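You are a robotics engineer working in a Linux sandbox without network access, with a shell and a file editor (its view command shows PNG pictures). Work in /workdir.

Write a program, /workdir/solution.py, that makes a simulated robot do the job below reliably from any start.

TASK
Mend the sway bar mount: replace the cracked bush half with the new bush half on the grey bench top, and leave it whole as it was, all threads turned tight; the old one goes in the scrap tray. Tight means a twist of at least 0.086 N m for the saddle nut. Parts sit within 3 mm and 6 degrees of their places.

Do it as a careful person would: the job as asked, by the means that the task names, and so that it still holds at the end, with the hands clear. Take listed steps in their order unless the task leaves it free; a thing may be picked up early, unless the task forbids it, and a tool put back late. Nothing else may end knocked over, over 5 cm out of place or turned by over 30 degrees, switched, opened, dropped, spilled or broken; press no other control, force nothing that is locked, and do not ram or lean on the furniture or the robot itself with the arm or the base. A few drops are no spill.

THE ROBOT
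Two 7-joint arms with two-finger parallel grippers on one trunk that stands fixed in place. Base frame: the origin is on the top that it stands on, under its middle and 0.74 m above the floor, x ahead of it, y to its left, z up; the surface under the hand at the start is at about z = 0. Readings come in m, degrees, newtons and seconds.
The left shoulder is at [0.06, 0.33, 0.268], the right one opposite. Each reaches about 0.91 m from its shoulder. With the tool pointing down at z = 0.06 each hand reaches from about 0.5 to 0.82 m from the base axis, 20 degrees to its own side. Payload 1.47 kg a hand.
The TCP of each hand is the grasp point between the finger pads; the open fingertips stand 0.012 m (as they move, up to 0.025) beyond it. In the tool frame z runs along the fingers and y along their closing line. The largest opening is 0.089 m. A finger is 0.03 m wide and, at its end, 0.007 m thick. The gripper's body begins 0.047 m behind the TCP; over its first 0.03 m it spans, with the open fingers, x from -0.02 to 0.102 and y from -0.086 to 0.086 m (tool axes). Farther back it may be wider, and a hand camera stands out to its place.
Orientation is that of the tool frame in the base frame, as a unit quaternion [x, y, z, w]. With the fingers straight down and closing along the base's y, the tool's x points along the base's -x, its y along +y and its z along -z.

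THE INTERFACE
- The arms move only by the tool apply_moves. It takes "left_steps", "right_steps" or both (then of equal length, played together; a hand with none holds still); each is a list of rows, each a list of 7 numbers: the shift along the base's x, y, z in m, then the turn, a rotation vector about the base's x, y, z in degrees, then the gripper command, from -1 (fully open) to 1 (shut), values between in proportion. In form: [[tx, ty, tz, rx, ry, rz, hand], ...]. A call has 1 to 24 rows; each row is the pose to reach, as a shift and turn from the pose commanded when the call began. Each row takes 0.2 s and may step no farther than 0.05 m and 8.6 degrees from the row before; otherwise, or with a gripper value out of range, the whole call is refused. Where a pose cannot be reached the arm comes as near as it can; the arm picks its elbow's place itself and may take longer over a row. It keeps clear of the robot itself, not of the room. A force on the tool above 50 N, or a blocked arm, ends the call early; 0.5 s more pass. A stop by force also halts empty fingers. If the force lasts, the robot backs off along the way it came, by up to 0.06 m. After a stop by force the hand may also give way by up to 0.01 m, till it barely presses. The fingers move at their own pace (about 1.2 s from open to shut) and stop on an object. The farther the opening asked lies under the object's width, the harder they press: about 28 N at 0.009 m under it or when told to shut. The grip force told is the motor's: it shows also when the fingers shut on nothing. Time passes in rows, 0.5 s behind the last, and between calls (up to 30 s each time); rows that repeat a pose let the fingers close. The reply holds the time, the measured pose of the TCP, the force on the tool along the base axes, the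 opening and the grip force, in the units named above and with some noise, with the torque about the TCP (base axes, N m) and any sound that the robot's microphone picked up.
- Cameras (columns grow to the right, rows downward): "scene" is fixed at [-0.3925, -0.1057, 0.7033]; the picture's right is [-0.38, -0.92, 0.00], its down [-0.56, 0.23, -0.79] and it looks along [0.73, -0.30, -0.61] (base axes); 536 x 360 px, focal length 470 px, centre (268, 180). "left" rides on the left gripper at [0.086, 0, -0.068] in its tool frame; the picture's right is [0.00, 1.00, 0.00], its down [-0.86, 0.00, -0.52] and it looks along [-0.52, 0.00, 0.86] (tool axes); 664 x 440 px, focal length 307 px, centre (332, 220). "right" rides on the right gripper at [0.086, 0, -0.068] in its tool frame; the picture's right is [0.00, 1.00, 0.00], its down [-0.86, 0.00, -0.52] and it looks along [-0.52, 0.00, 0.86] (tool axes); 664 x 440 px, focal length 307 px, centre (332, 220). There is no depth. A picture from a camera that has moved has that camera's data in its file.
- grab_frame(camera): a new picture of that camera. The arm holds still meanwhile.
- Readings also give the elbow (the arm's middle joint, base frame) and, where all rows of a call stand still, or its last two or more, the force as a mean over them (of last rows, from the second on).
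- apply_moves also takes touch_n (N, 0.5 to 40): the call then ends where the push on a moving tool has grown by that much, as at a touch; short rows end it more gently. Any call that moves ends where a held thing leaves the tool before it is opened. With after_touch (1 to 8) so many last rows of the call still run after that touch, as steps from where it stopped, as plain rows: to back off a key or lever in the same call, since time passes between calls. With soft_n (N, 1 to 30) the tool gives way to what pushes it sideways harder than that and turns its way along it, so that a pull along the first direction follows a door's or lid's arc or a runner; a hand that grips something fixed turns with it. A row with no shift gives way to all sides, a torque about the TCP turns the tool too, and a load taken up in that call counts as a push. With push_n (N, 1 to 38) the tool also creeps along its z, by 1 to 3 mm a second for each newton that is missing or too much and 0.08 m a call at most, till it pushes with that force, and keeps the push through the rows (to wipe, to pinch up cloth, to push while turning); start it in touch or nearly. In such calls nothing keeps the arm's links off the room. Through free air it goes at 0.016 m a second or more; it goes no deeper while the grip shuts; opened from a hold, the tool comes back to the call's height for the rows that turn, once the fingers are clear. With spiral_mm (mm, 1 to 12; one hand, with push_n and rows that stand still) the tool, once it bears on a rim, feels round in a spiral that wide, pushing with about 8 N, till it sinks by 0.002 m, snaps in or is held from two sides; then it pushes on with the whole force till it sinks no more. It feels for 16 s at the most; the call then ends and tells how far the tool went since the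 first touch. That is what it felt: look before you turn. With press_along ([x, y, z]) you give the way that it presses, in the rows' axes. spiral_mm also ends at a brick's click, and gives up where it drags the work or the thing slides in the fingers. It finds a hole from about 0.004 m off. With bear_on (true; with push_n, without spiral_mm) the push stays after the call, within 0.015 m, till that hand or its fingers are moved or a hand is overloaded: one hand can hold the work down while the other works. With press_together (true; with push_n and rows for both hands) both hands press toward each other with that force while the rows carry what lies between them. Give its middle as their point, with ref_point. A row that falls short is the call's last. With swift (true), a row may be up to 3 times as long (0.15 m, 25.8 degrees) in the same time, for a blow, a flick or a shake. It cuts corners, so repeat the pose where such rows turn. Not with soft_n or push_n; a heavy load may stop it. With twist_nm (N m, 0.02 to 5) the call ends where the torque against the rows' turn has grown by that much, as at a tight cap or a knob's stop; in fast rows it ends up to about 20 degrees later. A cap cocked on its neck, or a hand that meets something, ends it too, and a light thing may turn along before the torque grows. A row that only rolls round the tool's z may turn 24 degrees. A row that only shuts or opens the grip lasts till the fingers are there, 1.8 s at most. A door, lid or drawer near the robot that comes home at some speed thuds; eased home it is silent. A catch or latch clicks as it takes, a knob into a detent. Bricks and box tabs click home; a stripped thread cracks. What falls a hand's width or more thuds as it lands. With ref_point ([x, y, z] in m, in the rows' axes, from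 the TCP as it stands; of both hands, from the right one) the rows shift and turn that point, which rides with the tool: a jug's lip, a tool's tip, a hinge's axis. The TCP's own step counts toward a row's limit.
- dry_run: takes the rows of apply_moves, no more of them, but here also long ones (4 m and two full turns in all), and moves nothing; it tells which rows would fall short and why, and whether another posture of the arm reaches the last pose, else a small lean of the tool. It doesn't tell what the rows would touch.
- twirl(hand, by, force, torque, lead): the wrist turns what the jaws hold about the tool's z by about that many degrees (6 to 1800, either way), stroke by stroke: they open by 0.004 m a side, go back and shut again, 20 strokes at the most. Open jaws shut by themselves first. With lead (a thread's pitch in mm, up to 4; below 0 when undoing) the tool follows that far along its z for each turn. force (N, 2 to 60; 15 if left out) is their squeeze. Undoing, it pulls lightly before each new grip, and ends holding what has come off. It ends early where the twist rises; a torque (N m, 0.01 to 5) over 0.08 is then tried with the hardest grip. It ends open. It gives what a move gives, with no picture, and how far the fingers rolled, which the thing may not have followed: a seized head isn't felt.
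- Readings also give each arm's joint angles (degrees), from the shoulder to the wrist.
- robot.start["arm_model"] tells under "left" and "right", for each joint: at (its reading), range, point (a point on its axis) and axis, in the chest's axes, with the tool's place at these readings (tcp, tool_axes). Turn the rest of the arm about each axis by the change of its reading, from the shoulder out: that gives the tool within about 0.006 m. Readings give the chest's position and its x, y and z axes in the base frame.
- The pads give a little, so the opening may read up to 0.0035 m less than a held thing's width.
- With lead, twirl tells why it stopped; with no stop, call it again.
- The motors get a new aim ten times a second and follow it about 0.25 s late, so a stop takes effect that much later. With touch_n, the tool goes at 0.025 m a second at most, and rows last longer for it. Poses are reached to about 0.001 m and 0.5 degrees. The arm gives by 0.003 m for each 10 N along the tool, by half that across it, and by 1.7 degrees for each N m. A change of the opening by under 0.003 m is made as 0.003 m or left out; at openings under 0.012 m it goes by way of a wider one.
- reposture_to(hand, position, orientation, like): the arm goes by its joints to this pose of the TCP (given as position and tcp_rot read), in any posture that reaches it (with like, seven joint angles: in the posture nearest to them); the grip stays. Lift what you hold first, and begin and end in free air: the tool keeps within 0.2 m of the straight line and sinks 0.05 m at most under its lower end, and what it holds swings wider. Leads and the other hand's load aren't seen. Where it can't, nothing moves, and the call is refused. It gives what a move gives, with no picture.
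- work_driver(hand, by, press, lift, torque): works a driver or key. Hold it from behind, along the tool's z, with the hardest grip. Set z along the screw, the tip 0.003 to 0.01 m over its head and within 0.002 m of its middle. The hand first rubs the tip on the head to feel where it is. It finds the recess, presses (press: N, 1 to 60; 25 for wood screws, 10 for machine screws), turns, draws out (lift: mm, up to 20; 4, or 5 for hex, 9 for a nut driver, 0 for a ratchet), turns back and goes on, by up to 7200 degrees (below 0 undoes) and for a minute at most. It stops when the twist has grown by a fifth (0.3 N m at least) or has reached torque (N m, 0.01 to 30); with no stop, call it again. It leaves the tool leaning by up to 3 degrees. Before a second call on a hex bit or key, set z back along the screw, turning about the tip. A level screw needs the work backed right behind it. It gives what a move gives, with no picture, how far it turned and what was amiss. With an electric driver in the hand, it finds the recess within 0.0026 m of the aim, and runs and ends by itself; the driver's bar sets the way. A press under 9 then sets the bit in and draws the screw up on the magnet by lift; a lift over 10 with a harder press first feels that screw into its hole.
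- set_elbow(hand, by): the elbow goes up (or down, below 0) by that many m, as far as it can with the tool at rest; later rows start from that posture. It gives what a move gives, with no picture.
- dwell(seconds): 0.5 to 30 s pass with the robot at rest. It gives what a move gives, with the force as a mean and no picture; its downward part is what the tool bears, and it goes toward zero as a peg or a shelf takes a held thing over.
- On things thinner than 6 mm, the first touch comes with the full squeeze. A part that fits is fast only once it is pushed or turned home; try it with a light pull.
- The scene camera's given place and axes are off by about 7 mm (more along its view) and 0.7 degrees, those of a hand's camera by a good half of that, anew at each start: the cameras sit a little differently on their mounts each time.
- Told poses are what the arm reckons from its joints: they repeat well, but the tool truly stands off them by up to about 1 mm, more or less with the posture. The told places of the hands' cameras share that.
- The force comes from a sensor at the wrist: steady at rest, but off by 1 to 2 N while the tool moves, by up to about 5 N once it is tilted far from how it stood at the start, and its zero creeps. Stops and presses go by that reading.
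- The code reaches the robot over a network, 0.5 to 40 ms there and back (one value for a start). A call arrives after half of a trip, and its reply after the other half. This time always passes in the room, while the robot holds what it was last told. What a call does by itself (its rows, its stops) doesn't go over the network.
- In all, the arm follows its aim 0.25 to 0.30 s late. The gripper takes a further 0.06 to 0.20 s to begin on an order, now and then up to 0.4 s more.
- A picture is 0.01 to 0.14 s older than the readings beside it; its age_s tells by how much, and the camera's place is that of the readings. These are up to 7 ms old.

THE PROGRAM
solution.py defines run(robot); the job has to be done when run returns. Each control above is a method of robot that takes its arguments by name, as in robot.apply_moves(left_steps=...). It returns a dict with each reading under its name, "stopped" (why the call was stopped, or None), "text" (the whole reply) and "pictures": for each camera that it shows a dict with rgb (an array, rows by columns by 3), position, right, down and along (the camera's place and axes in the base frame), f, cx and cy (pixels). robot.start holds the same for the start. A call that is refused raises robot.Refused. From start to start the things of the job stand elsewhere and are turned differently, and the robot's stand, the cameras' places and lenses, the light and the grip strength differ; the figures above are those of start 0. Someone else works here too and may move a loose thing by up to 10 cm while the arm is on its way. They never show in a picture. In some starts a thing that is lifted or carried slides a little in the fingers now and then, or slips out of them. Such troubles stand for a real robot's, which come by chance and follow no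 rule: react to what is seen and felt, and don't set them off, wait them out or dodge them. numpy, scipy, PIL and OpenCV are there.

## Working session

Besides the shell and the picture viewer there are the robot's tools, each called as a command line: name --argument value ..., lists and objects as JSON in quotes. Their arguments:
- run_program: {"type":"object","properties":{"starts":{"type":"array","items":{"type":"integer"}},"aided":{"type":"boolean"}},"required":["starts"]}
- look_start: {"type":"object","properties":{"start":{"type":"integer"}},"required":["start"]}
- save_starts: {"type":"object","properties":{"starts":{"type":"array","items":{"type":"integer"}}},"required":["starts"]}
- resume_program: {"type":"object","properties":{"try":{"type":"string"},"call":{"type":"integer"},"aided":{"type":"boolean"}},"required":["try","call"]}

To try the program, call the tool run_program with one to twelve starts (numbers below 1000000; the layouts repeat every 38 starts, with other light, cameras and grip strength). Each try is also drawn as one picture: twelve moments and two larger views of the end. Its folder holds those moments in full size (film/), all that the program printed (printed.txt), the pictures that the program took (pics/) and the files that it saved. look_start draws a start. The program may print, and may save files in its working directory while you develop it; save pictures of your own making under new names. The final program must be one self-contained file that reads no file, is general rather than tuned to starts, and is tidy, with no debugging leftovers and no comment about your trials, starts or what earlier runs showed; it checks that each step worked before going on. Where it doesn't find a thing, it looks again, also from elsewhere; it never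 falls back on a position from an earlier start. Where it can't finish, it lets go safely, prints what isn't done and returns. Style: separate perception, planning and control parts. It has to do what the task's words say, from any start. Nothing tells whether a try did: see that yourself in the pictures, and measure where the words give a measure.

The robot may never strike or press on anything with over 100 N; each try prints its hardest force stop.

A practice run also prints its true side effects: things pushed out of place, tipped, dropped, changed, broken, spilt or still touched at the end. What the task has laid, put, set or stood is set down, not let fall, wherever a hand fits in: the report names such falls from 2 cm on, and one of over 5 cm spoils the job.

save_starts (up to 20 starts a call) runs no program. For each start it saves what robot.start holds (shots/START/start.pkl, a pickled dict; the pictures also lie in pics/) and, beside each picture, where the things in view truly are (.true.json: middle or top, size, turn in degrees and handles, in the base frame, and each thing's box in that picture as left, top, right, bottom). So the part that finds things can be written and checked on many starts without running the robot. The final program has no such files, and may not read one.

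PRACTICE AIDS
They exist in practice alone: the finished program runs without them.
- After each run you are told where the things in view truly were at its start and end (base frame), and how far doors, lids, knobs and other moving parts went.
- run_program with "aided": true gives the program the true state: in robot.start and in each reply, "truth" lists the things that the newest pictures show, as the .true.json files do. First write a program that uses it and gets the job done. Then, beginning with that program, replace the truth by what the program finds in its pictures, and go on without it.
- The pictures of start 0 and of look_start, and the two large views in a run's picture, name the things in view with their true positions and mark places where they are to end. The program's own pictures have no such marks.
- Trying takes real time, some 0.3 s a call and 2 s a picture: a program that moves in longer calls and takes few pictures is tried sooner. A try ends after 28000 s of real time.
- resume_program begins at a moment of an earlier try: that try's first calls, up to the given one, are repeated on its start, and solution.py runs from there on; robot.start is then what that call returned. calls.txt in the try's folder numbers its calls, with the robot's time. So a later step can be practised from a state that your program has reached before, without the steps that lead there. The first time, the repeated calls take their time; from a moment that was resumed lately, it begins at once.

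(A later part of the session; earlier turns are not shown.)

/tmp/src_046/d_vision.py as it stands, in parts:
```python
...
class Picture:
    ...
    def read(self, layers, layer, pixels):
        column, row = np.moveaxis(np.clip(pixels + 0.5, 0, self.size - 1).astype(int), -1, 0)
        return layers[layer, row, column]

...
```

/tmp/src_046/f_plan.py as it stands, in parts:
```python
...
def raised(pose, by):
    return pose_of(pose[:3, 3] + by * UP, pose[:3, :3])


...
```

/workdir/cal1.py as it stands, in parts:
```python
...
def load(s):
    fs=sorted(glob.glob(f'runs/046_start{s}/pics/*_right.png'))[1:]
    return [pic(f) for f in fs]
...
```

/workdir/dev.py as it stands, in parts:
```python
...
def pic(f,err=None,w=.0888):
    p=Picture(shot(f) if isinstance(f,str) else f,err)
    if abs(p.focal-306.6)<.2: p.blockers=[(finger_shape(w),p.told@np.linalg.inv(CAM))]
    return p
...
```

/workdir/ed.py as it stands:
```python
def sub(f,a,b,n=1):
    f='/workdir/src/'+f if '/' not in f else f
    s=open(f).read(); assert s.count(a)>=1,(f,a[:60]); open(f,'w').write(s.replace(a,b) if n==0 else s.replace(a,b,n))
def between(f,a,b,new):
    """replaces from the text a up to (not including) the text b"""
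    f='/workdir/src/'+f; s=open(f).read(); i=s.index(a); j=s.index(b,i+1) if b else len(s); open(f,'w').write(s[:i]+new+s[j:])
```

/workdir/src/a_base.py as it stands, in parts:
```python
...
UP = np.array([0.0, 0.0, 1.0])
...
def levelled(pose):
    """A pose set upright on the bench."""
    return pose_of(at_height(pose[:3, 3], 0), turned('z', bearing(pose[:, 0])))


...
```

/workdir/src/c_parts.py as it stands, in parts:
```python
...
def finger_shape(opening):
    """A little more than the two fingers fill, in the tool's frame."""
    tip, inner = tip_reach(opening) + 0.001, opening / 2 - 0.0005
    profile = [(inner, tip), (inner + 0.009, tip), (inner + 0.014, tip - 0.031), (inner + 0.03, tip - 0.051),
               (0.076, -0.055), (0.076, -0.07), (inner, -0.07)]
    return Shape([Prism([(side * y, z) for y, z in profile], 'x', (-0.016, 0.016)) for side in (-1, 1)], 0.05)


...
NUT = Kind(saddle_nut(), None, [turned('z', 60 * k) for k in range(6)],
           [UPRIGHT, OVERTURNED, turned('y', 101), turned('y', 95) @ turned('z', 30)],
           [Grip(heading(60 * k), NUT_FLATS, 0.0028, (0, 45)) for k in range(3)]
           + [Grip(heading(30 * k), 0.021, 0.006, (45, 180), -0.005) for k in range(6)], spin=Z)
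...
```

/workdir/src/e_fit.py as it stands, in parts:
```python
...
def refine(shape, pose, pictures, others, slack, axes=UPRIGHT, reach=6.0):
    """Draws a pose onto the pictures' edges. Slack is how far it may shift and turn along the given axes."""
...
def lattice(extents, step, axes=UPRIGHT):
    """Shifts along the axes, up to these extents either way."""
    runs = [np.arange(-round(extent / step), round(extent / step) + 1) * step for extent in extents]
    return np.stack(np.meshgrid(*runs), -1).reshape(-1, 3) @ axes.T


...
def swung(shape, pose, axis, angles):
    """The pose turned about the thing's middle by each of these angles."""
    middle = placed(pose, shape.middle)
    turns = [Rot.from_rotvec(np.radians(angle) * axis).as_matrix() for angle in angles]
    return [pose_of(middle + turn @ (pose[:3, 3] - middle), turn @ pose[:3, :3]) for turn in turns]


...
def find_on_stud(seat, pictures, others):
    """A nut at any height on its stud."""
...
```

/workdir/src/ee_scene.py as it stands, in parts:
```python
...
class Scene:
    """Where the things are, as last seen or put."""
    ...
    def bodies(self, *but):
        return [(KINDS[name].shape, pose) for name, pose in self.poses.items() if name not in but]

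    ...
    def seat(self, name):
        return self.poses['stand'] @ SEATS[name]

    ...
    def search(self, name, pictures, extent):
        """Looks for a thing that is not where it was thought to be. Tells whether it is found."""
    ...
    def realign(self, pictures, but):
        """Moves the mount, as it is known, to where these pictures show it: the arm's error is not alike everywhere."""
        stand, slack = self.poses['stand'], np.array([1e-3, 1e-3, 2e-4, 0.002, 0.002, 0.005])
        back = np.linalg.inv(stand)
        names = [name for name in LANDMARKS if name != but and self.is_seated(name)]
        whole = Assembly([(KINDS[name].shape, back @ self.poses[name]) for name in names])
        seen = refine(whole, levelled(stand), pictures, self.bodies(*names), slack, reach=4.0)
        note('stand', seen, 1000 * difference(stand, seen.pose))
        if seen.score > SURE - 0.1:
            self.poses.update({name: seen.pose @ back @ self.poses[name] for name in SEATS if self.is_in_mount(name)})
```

```bash
cd /workdir && cat > picset.py <<'E'
exec(open('/workdir/dev.py').read()); np.set_printoptions(suppress=True,linewidth=200,precision=1)
def note(*a): pass
def pictures_of(run):
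    """(step, file, the log lines after it)"""
    fs=sorted(glob.glob(f'/workdir/runs/{run}/pics/*_right.png'))[1:]; out=[]; step=0
    for l in open(f'/workdir/runs/{run}/log.txt'):
        if l.startswith('STEP'): step=int(l.split()[-1])
        elif l.startswith('pic'): out.append([step,fs[len(out)],[]])
        elif out: out[-1][2].append(l.strip())
    return out
def state(run,k): return pickle.load(open(f'/workdir/runs/{run}/state{k}.pkl','rb'))
def picture_for(run,step,f,lines):
    st=state(run,step); held=[l for l in lines if l.startswith('held')]
    w=float(held[0].split(' s0')[1].split()[1]) if held else .0888
    p=pic(f,st['err']); p.tool=p.told@st['mounts'][0]; p.blockers=[(finger_shape(w),p.tool)]
    sc=Scene([]); sc.poses=dict(st['poses']); return sc,p
E
cat > re2.py <<'E'
exec(open('/workdir/picset.py').read())
for run in sys.argv[1:]:
  for step,f,lines in pictures_of(run):
    name={3:'first nut',4:'second nut',13:'first nut',14:'second nut'}.get(step)
    if not name or not lines or not lines[0].startswith('stand') or not lines[1].startswith(name): continue
    sc,p=picture_for(run,step,f,lines); sc.poses[name]=sc.seat(name)
    sc.realign([p],name); seat=sc.seat(name); others=sc.bodies(name); out=[]
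    for dz in (0,.002,.004):
        s=search(NUT.shape,swung(NUT.shape,raised(seat,dz),UP,range(-30,30,10)),[p],others,lattice((.001,.001,0),.001),.001,np.array([6e-4,6e-4,.001,.002,.002,.2]),tries=2)
        out.append('%s e%.2f'%(1000*(s.pose-seat)[:3,3],s.edges))
    s=find_on_stud(seat,[p],others)
    print(run[4:],step,*out,'| now',1000*(s.pose-seat)[:3,3],'e%.2f'%s.edges,'eye',100*(p.eye-seat[:3,3]))
E
python3 - <<'E'
exec(open('ed.py').read())
sub('ee_scene.py',"np.array([1e-3, 1e-3, 2e-4, 0.002, 0.002, 0.005])","np.array([0.002, 0.002, 3e-4, 0.003, 0.003, 0.005])")
sub('ee_scene.py',"seen = refine(whole, levelled(stand), pictures, self.bodies(*names), slack, reach=4.0)","seen = search(whole, [levelled(stand)], pictures, self.bodies(*names), lattice((0.004, 0.004, 0), 0.001), 0.001, slack)")
E
python3 re2.py 047_start7 047_start8 047_start4 047_start5 047_start14 047_start16
```

```text
start7 3 [-0.1  0.2 -0.2] e0.76 [ 0.1 -0.8  1.6] e0.72 [ 0.6 -1.3  3.6] e0.66 | now [-0.2  0.3 -0.5] e0.77 eye [ 2.  -8.1 13.3]
start7 4 [ 0.  -0.  -0.1] e0.74 [ 0.3 -1.   1.4] e0.72 [ 0.1 -1.1  3.3] e0.64 | now [-0.   0.1 -0.2] e0.74 eye [ 2.2 -8.4 13.3]
start7 13 [-1.3  0.9  0.5] e0.70 [-1.   0.9  1.8] e0.71 [-0.1  1.   3.8] e0.66 | now [-0.4  0.8  1.8] e0.67 eye [ 8.1  2.  14. ]
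start7 14 [-0.1  0.8 -0.1] e0.75 [1.  0.1 1.7] e0.72 [ 1.2 -0.1  3.4] e0.68 | now [0.1 0.5 0.4] e0.75 eye [ 7.7 -4.  13.7]
start7 14 [-0.2  1.1  0.1] e0.79 [-0.   1.1  1.1] e0.76 [0.7 1.6 3.3] e0.70 | now [-0.6  0.7 -0.4] e0.81 eye [ 7.2  4.8 13.3]
start7 14 [-0.1  1.   0.3] e0.78 [0.7 1.5 1.9] e0.78 [1.2 1.7 2.8] e0.77 | now [-0.2  0.8 -0. ] e0.79 eye [ 7.4  4.3 14. ]
start8 3 [-0.2  0.1 -0.3] e0.85 [ 0.1 -0.9  1.2] e0.83 [ 0.  -1.   3.5] e0.60 | now [-0.2  0.2 -0.5] e0.85 eye [ 2.4 -8.5 12. ]
start8 4 [ 0.2 -0.1 -0.1] e0.83 [ 0.5 -1.2  1.3] e0.82 [ 0.6 -1.2  3.5] e0.68 | now [ 0.2 -0.1 -0.1] e0.82 eye [ 2.4 -8.5 12.1]
start8 13 [-1.   0.2 -0. ] e0.72 [0.9 0.7 2.1] e0.71 [1.  0.7 3.9] e0.63 | now [-0.2  0.4  1.9] e0.66 eye [ 8.6  2.2 12.7]
start8 13 [-0.4  0.4 -0.1] e0.80 [-0.2  1.4  1.4] e0.81 [-0.1  1.4  3.2] e0.64 | now [-0.4  0.4 -0.2] e0.80 eye [ 2.3  8.6 12. ]
start8 13 [-0.3  0.3 -0.1] e0.81 [-0.   1.3  1.5] e0.80 [-0.1  1.3  3.2] e0.66 | now [-0.4  0.3 -0.1] e0.81 eye [ 2.9  8.3 12.7]
start8 14 [-0.2 -0.2  0.1] e0.79 [ 0.3 -0.9  1.3] e0.77 [ 0.7 -1.1  3.8] e0.66 | now [-0.2 -0.3  0.1] e0.79 eye [ 5.7 -6.9 12.1]
start4 3 [-0.2  0.1 -0. ] e0.76 [ 0.1 -0.9  1.7] e0.75 [ 0.1 -1.   3.7] e0.62 | now [-0.1  0.1 -0.2] e0.77 eye [ 2.2 -7.8 13.2]
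start4 4 [-0.1 -0.2 -0.3] e0.77 [ 0.2 -1.1  1.3] e0.75 [ 0.1 -1.1  3.4] e0.65 | now [-0.1 -0.  -0.5] e0.77 eye [ 2.1 -7.8 13.2]
start4 13 [ 0.1  0.3 -0.3] e0.72 [1.1 0.4 1.4] e0.70 [1.  0.4 3.5] e0.61 | now [-0.1  0.2 -0.4] e0.72 eye [ 7.9  1.8 13.9]
start4 14 [ 0.3 -0.1  0.1] e0.83 [-0.  -0.9  1.6] e0.81 [-0.2 -1.4  2.6] e0.79 | now [ 0.3 -0.1  0.2] e0.83 eye [-2.5 -7.7 13.9]
start5 3 [-0.   0.  -0.3] e0.80 [ 0.2 -0.9  1.3] e0.78 [ 0.2 -0.9  3.4] e0.59 | now [-0.1  0.2 -0.5] e0.80 eye [ 2.4 -7.7 12.1]
start5 4 [ 0.  -0.1 -0.2] e0.76 [ 0.3 -1.   1.3] e0.75 [ 0.2 -1.   3.3] e0.61 | now [ 0.  -0.  -0.3] e0.76 eye [ 2.3 -7.7 12.1]
start5 13 [-0.1  0.2  0.1] e0.78 [0.9 0.6 2. ] e0.76 [0.9 0.6 3.9] e0.66 | now [-0.1  0.3  0.1] e0.78 eye [ 7.8  1.9 12.8]
start5 14 [ 0.4  0.7 -0.5] e0.79 [-0.1 -0.7  1.8] e0.75 [-0.2 -1.2  2.8] e0.74 | now [0.1 0.1 0.6] e0.78 eye [-2.1 -7.7 12.8]
start14 3 [-0.2  0.  -0.1] e0.78 [ 0.1 -1.   1.6] e0.78 [ 0.1 -1.   3.5] e0.61 | now [-0.2  0.1 -0.3] e0.77 eye [ 2.3 -8.5 13. ]
start14 4 [ 0.  -0.2 -0.2] e0.74 [ 0.3 -1.1  1.3] e0.73 [ 0.2 -1.1  3.2] e0.61 | now [-0.  -0.1 -0.3] e0.74 eye [ 2.2 -8.6 12.9]
start14 13 [ 0.1  0.5 -0.2] e0.74 [1.2 0.4 1.7] e0.74 [1.2 0.5 3.6] e0.64 | now [ 0.  -0.1 -0.7] e0.72 eye [ 8.6  1.7 13.7]
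start14 14 [ 0.4  0.1 -0.2] e0.79 [-0.  -0.9  1.6] e0.77 [-0.1 -1.4  2.7] e0.76 | now [ 0.3  0.  -0. ] e0.78 eye [-2.8 -8.3 13.7]
start16 3 [-0.3 -0.  -0.2] e0.84 [ 0.  -1.   1.5] e0.82 [ 0.1 -1.1  3.6] e0.64 | now [-0.3  0.1 -0.4] e0.84 eye [ 2.1 -8.3 13. ]
start16 4 [ 0.1 -0.1 -0.2] e0.82 [ 0.3 -1.1  1.3] e0.81 [ 0.1 -1.   3.5] e0.67 | now [ 0.1 -0.1 -0.3] e0.82 eye [ 2.  -8.3 12.9]
start16 13 [ 0.3  0.1 -0.1] e0.72 [1.3 0.4 1.7] e0.72 [1.7 0.7 3. ] e0.69 | now [ 0.   0.1 -0.6] e0.70 eye [ 8.4  1.6 13.8]
start16 14 [ 0.6  0.1 -0.2] e0.82 [ 0.1 -1.   1.5] e0.82 [ 0.1 -1.1  3.1] e0.73 | now [ 0.4 -0.   0. ] e0.80 eye [-2.6 -8.1 13.7]
```

```bash
cd /workdir && wc -l src/*.py && cat build.sh && cat src/i_job.py
```

```text
    85 src/a_base.py
   190 src/b_solids.py
   183 src/c_parts.py
   143 src/d_vision.py
   267 src/e_fit.py
   161 src/ee_scene.py
   140 src/f_plan.py
   237 src/ff_moves.py
   132 src/g_arm.py
   283 src/h_hand.py
   334 src/i_job.py
  2155 total
#!/bin/bash
# build.sh [extra files]: concatenates src/ into solution.py
cd /workdir; python3 - "$@" <<'P'
import glob,sys
parts=[open(f).read().strip('\n') for f in sorted(glob.glob('src/[a-z]*_*.py'))+sys.argv[1:]]
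s='\n\n\n'.join(parts)+'\n'; compile(s,'solution.py','exec'); open('solution.py','w').write(s); print(len(s.splitlines()),'lines')
P
# ---------------------------------------------------------------------------- control: the job

TIGHTEN_TO = 0.17  # N m, well over the least twist asked for
THREAD_LENGTH = 0.008
STACK = ['new half', 'bar', 'upper half', 'clamp']
PECKS = 0.0009 * np.array([(0, 0), (0, 0), (0, 1), (0, -1), (1, 0), (-1, 0)])  # shifts to try when a part does not go in
SURVEY = [  # rounds of views: azimuth and distance from the arm's column, and the hand's lean
    [(62, 0.33, 25), (25, 0.33, 25), (-20, 0.33, 25)],
    [(0, 0.25, 0), (45, 0.25, 0), (85, 0.26, 15), (-50, 0.3, 20)],
    [(-30, 0.42, 35), (15, 0.42, 35), (55, 0.45, 20)],
]
CLOSE_VIEWS = [(0.22, 0, 15), (0.14, -65, 0), (0.14, 0, 0), (0.14, 65, 0), (0.18, 30, -12)]  # height, strain, lean


def travel_of(turn):
    """How far a nut goes along its stud in a turn of so many degrees."""
    return PITCH * turn / 360


class Job:
    def __init__(self, robot):
        self.arm, self.idle = Arm(robot, 'right'), Arm(robot, 'left')
        self.scene = Scene([np.zeros(3), self.arm.column, self.idle.column])
        self.hand = Hand(self.arm, self.scene)
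        self.planner = self.hand.planner
        self.fittings = dict.fromkeys(STACK, 0)
        self.strokes = dict.fromkeys(NUTS, LONG_STROKE)

    def steps(self):
        """What is to be done, in its order."""
        steps = [('find the things', self.survey), ('make room', self.make_room), ('measure the mount', self.measure)]
        steps += [(f'take the {name} off', partial(self.take_off, name)) for name in NUTS + ['clamp', 'upper half', 'bar']]
        steps += [('lay the cracked half in the tray', self.scrap)]
        steps += [(f'fit the {name}', partial(self.fit, name)) for name in STACK]
        steps += [(f'tighten the {name}', partial(self.screw_on, name)) for name in NUTS]
        return steps + [('check the mount', self.inspect)]

    def attempt(self, step):
        for _ in range(10):
            try:
                return step()
            except (Mishap, self.arm.robot.Refused) as mishap:
                note('MISHAP', mishap)
                last = mishap
            with suppress(Mishap, self.arm.robot.Refused):
                self.hand.recover()
        raise Trouble(last)

    def draw_in_idle_arm(self):
        idle, start = self.idle, self.idle.aim
        drawn = idle.column + 0.25 * heading(bearing(start[:3, 3] - idle.column))
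        idle.follow([pose_of(at_height(point, 0.42), start[:3, :3]) for point in (start[:3, 3], drawn)], 0.045)

    def turn_away_idle_arm(self, point):
        """Swings the idle hand round its column and stretches it, so that its shoulder and elbow are off a point."""
        idle, azimuth = self.idle, bearing(point - self.idle.column) + 215
        swing = [idle.aim] + sweep(idle.aim, idle.column, azimuth - bearing(idle.aim[:3, 3] - idle.column), 8.0)
        idle.follow(swing + [pose_of(idle.column + 0.4 * heading(azimuth) + 0.52 * UP, swing[-1][:3, :3])], 0.03)
        note('idle', idle.reading('joint angles'), idle.reading('elbow'))

    def make_room(self):
        mount = self.scene.middle('stand')
        if np.linalg.norm((mount - self.idle.column)[:2]) < 0.45:
            self.turn_away_idle_arm(mount)

    def survey(self):
        self.draw_in_idle_arm()
        self.hand.travel([raised(self.arm.aim, max(0.38 - self.arm.aim[2, 3], 0))])
        pictures = []
        for views in SURVEY:
            self.scene.poses = {}
            for azimuth, radius, lean in views:
                if self.hand.go_to(self.hand.view_over(self.arm.column + radius * heading(azimuth), 0.38, 0, lean)):
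                    pictures.append(self.hand.look())
            missing = self.scene.survey(pictures, self.arm.column + 0.28 * heading(30), 0.55)
            if not missing:
                return
        if missing != ['leaflet']:
            raise Trouble(f'the {missing[-1]} is nowhere to be seen')

    def measure(self):
        mount = self.scene.middle('stand')
        self.hand.take_posture(self.arm.postures_for([mount])[0])
        pictures = []
        for z, strain, lean in CLOSE_VIEWS:
            if self.hand.go_to(self.hand.view_over(mount, z, strain, lean)):
                pictures.append(self.hand.look())
        if not self.scene.calibrate(pictures):
            raise Mishap('the mount does not show well enough')
        note('mount at', self.scene.poses['stand'][:3, 3], bearing(self.scene.poses['stand'][:, 0]), 1000 * difference(np.eye(4), self.scene.camera_error))

    def take_off(self, name):
        hand = self.hand
        if self.scene.is_on_stud(name) and not hand.hold:
            self.unscrew(name)
        hand.take(name, self.planner.on_bench)
        hand.set_aside()

    def scrap(self):
        hand = self.hand
        goal = hand.bring('cracked half', self.planner.in_tray)
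        before, picture = self.scene.poses['tray'], hand.see_hold()
        if not self.scene.check('tray', [picture]) or misfit(KINDS['tray'], self.scene.poses['tray'], before)[0] > 0.012:
            hand.set_aside()
            hand.locate('tray')
            raise Mishap('the tray has moved')
        if hand.lower(goal) > 0.006:
            raise Mishap('the cracked half does not reach the floor of the tray')
        hand.let_go(goal)
        hand.locate('cracked half')
        if not self.scene.lies_in_tray('cracked half'):
            raise Mishap('the cracked half is not in the tray')

    def fit(self, name):
        """Seats a part and sees how it sits."""
        hand, scene = self.hand, self.scene
        under = STACK[:STACK.index(name)][-1:]
        if under and not scene.is_seated(under[0]):
            self.attempt(partial(self.fit, under[0]))
        self.fittings[name] += 1
        if self.put_in(name):
            hand.measure(name)
            if name == 'bar' and scene.is_in_mount(name):
                self.true_up_bar(30)
            if scene.is_seated(name):
                return
            if self.fittings[name] % 3:
                raise Mishap(f'the {name} does not sit right')
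            hand.take(name, self.planner.on_bench)
        hand.set_aside()
        if under:
            hand.measure(under[0])
        raise Mishap(f'the {name} does not go home')

    def true_up_bar(self, most_roll):
        """Slides and rolls the bar where it lies, till it is in the middle of its seat and rolled no more than so far."""
        hand, scene = self.hand, self.scene
        for _ in range(3):
            shift, turn = scene.off_seat('bar')
            lies_true, rides_high = abs(shift[1]) < 0.0012 and abs(turn[1]) < most_roll, shift[2] > 0.001
            if lies_true or rides_high or not hand.reach_for('bar', lambda: self.planner.wrenching('bar', 0)):
                return
            goal = scene.seat('bar') @ pose_of(scene.off_seat('bar')[0] * (1, 0, 1))
            goal = nearest_twin(KINDS['bar'], goal, scene.poses['bar'])
            self.arm.follow([hand.hold.tool_for(goal)] * 3, 0.001, touch_n=10)
            hand.let_go(goal)
            hand.measure('bar')

    def put_in(self, name):
        """Brings a part to its seat and lets go of it there. If it does not go in, it stays in the hand."""
        hand, scene = self.hand, self.scene
        fit = hand.bring_to_seat(name)
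        if name == 'clamp':
            fit[:2, 3] += 0.7 * scene.off_seat('upper half')[0][:2]
        for x, y in PECKS:
            if self.sink_in(fit) if hand.hold.grip is BY_THE_RIMS else self.lay_in(pose_of((x, y, 0)) @ fit):
                hand.let_go(scene.poses['stand'] @ fit)
                return True
            hand.travel([raised(self.arm.aim, 0.004)])
        return False

    def lay_in(self, fit):
        """Lowers the held part till it bears. A squeezed half rides high on the bar, and sinks as it springs open."""
        early = 0.002 if self.hand.hold.squash == 1 else 0.015
        return self.hand.lower(self.hand.aim_at_seat(fit), early) <= early

    def sink_in(self, fit):
        """Lowers the half into its seat as far as the fingers can go; it sinks the rest when they open.

        Its flanges have to be seen in line with the seat first, or they would jam as it springs open.
        """
        hand = self.hand
        seat, lag = hand.aim_at_seat(fit), np.zeros(3)
        for tolerance in (0.0007, 0.0008, 0.001, 0.0013):
            tool = hand.hold.tool_for(seat)
            if hand.feel_down(pose_of(lag) @ raised(tool, self.planner.crowding(tool, hand.hold)), 0.0) > 0.002:
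                return False
            seat, lag = hand.aim_at_seat(fit), 0.7 * at_height((self.arm.aim - self.arm.pose)[:3, 3], 0)
            shift, turn = difference(seat, self.scene.poses[hand.hold.name]).reshape(2, 3) @ seat[:3, :3]
            note('in line', 1000 * shift, np.degrees(turn))
            if abs(shift[1]) + 0.015 * np.linalg.norm(turn[::2]) < tolerance:
                return True
        return False

    def regrip(self, start):
        """The poses and openings that let a nut go, roll the hand back to a pose and grip again."""
        aim = self.arm.aim
        angle = wrap(tool_yaw(start) - tool_yaw(aim))
        over = rolled(start, -angle)
        poses = [aim] + filled([aim, over], 0.01, 6.0) + rolling(over, angle) + [start] * 2
        return poses, [self.hand.gape] * (len(poses) - 1) + [0]

    def work_nut(self, poses, openings=None, **options):
        outcome, hold = self.arm.play(poses, openings, **options), self.hand.hold
        self.scene.poses[hold.name] = self.arm.aim @ hold.pose
        if outcome not in ('done', 'twist') or not self.hand.fits(hold):
            self.hand.missing, self.hand.hold = hold.name, None
            raise Mishap(f'the fingers lost the flats of the {hold.name}')
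        return outcome

    def stroke(self, start, angle):
        """Takes a new grip at a pose and turns the nut by an angle, anticlockwise as seen from above."""
        poses, openings = self.regrip(start)
        turn = rolling(start, angle)
        turn.append(raised(turn[-1], travel_of(angle)))
        self.work_nut(poses + turn, openings + [0] * len(turn))

    def comes_free(self, angle=0):
        """Pulls lightly on the held nut, turning it by an angle. Tells whether it follows."""
        before, pulled = self.arm.force[2], raised(self.arm.aim, 0.003)
        poses = [pulled] + rolling(pulled, angle)
        self.hand.expect(self.arm.play(poses + [raised(poses[-1], travel_of(angle))] * 3))
        note('pull', before, self.arm.force[2])
        if abs(self.arm.force[2] - before) < 4.0:
            return True
        self.work_nut([raised(self.arm.aim, -0.003)])
        return False

    def grip_on_stud(self, name, way):
        """Grips a nut on its stud so that it can be turned one way: by short strokes where room is scarce."""
        planner = self.planner
        for planner.stroke in (LONG_STROKE, SHORT_STROKE):
            if self.hand.reach_for(name, lambda: planner.wrenching(name, way * planner.stroke)):
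                return
        postures = self.arm.postures_for([self.scene.middle(name)])
        self.hand.take_posture(postures[postures.index(self.arm.posture) - 2])
        raise Mishap(f'the {name} is out of reach')

    def unscrew(self, name):
        """Turns a nut up its stud, and off it under a light pull, so that it does not catch again."""
        self.grip_on_stud(name, 1)
        start, stroke = self.arm.aim, self.planner.stroke
        self.strokes[name] = stroke
        left = THREAD_LENGTH - (self.scene.poses[name] - self.scene.seat(name))[2, 3]
        for _ in range(0, 8 * 360, stroke):
            if left > 0.002:
                self.stroke(start, stroke)
            else:
                self.work_nut(*self.regrip(start))
                if self.comes_free(stroke):
                    return
            start = raised(start, travel_of(stroke) * (left > 0))
            left -= travel_of(stroke)
        raise Mishap(f'the {name} does not come off')

    def start_thread(self, name):
        """Sets a nut on its stud and turns it till it holds. Gives the hand's yaw before that turn."""
        hand, arm = self.hand, self.arm
        stroke = self.planner.stroke = self.strokes[name]
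        seat = hand.aim_at_seat(hand.bring_to_seat(name))
        rise = hand.lower(seat, THREAD_LENGTH + 0.002)
        if abs(rise - THREAD_LENGTH) < 0.004:
            start = raised(arm.aim, -0.0008)
            turn = sweep(start, seat[:3, 3], -stroke, 8.0, -travel_of(stroke))
            hand.expect(arm.play([start] + turn + turn[-1:]))
            if not self.comes_free():
                self.scene.poses[name] = raised(spun(seat, seat[:3, 3], -stroke), THREAD_LENGTH - travel_of(stroke))
                return tool_yaw(start)
        hand.set_aside()
        raise Mishap(f'the {name} did not take the thread')

    def run_down(self, upright, rise):
        """Turns the gripped nut down from this far above its seat till it bears. Gives the twist's zero."""
        stroke = self.planner.stroke
        while rise > 0.002:
            self.stroke(raised(upright, rise), -stroke)
            note('stroke', rise * 1000, self.arm.twist, self.arm.force)
            rise -= travel_of(stroke)
        for _ in range(0, 4 * 360, stroke):
            self.work_nut(*self.regrip(raised(upright, rise)))
            rest = self.arm.twist
            outcome = self.work_nut(rolling(self.arm.aim, -stroke, 8.0), twist_nm=0.06)
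            note('stroke', outcome, rise * 1000, rest, self.arm.twist, self.arm.force)
            if outcome == 'twist':
                break
            rise = max(rise - travel_of(stroke), 0)
        return rest

    def tighten(self, rest):
        """Turns the gripped nut on in small steps. Tells whether it has come tight."""
        twists = [0, 0]
        while min(twists[-2:]) < TIGHTEN_TO and len(twists) < 24:
            self.work_nut([rolled(self.arm.aim, -1.2)] * 2)
            twists.append(self.arm.twist - rest)
        note('twists', np.array(twists))
        return min(twists[-2:]) >= TIGHTEN_TO

    def screw_on(self, name):
        hand, scene = self.hand, self.scene
        if scene.is_on_stud(name) and not hand.hold:
            self.grip_on_stud(name, -1)
            yaw = tool_yaw(self.arm.aim)
        else:
            yaw = self.start_thread(name)
        seat, grip = scene.seat(name), hand.hold.grip
        upright = pose_of(seat[:3, 3] + (NUT.shape.middle[2] - grip.depth + tip_reach(grip.width)) * UP, pointing_down(yaw))
        rest = self.run_down(upright, max((scene.poses[name] - seat)[2, 3], 0))
        if wrap(tool_yaw(self.arm.aim) - yaw) < 15 - self.planner.stroke:
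            self.work_nut(*self.regrip(rolled(self.arm.aim, 60)))
        tight = self.tighten(rest)
        hand.let_go(pose_of(seat[:3, 3], scene.poses[name][:3, :3]))
        hand.locate(name)
        if not tight or not scene.is_seated(name):
            raise Mishap(f'the {name} is not tight on its seat')

    def inspect(self):
        """Sees that the cracked half still lies in the tray, and that the mount is whole."""
        hand, scene = self.hand, self.scene
        hand.go_to(hand.view_over(scene.middle('tray'), 0.2))
        for name in ('tray', 'cracked half'):
            hand.locate(name)
        if not scene.lies_in_tray('cracked half'):
            self.scrap()
        hand.measure('bar')
        self.true_up_bar(4)
        pictures = hand.two_views(scene.middle('stand'))
        hand.travel([raised(self.arm.aim, 0.1)])
        for name in ['clamp', 'bar'] + NUTS:
            if not (scene.check(name, pictures) and scene.is_seated(name)):
                raise Trouble(f'the {name} is not seen in its place')


def run(robot):
    job = Job(robot)
    steps = job.steps()
    for index, (words, step) in enumerate(steps):
        note('STEP', words, job.arm.reply['clock'], job, index)
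        try:
            job.attempt(step)
        except Trouble as trouble:
            job.hand.stand_down()
            print(f'Stopped: {trouble}. Not done: ' + '; '.join(words for words, _ in steps[index:]) + '.')
            return
    print('The mount is mended.')
```

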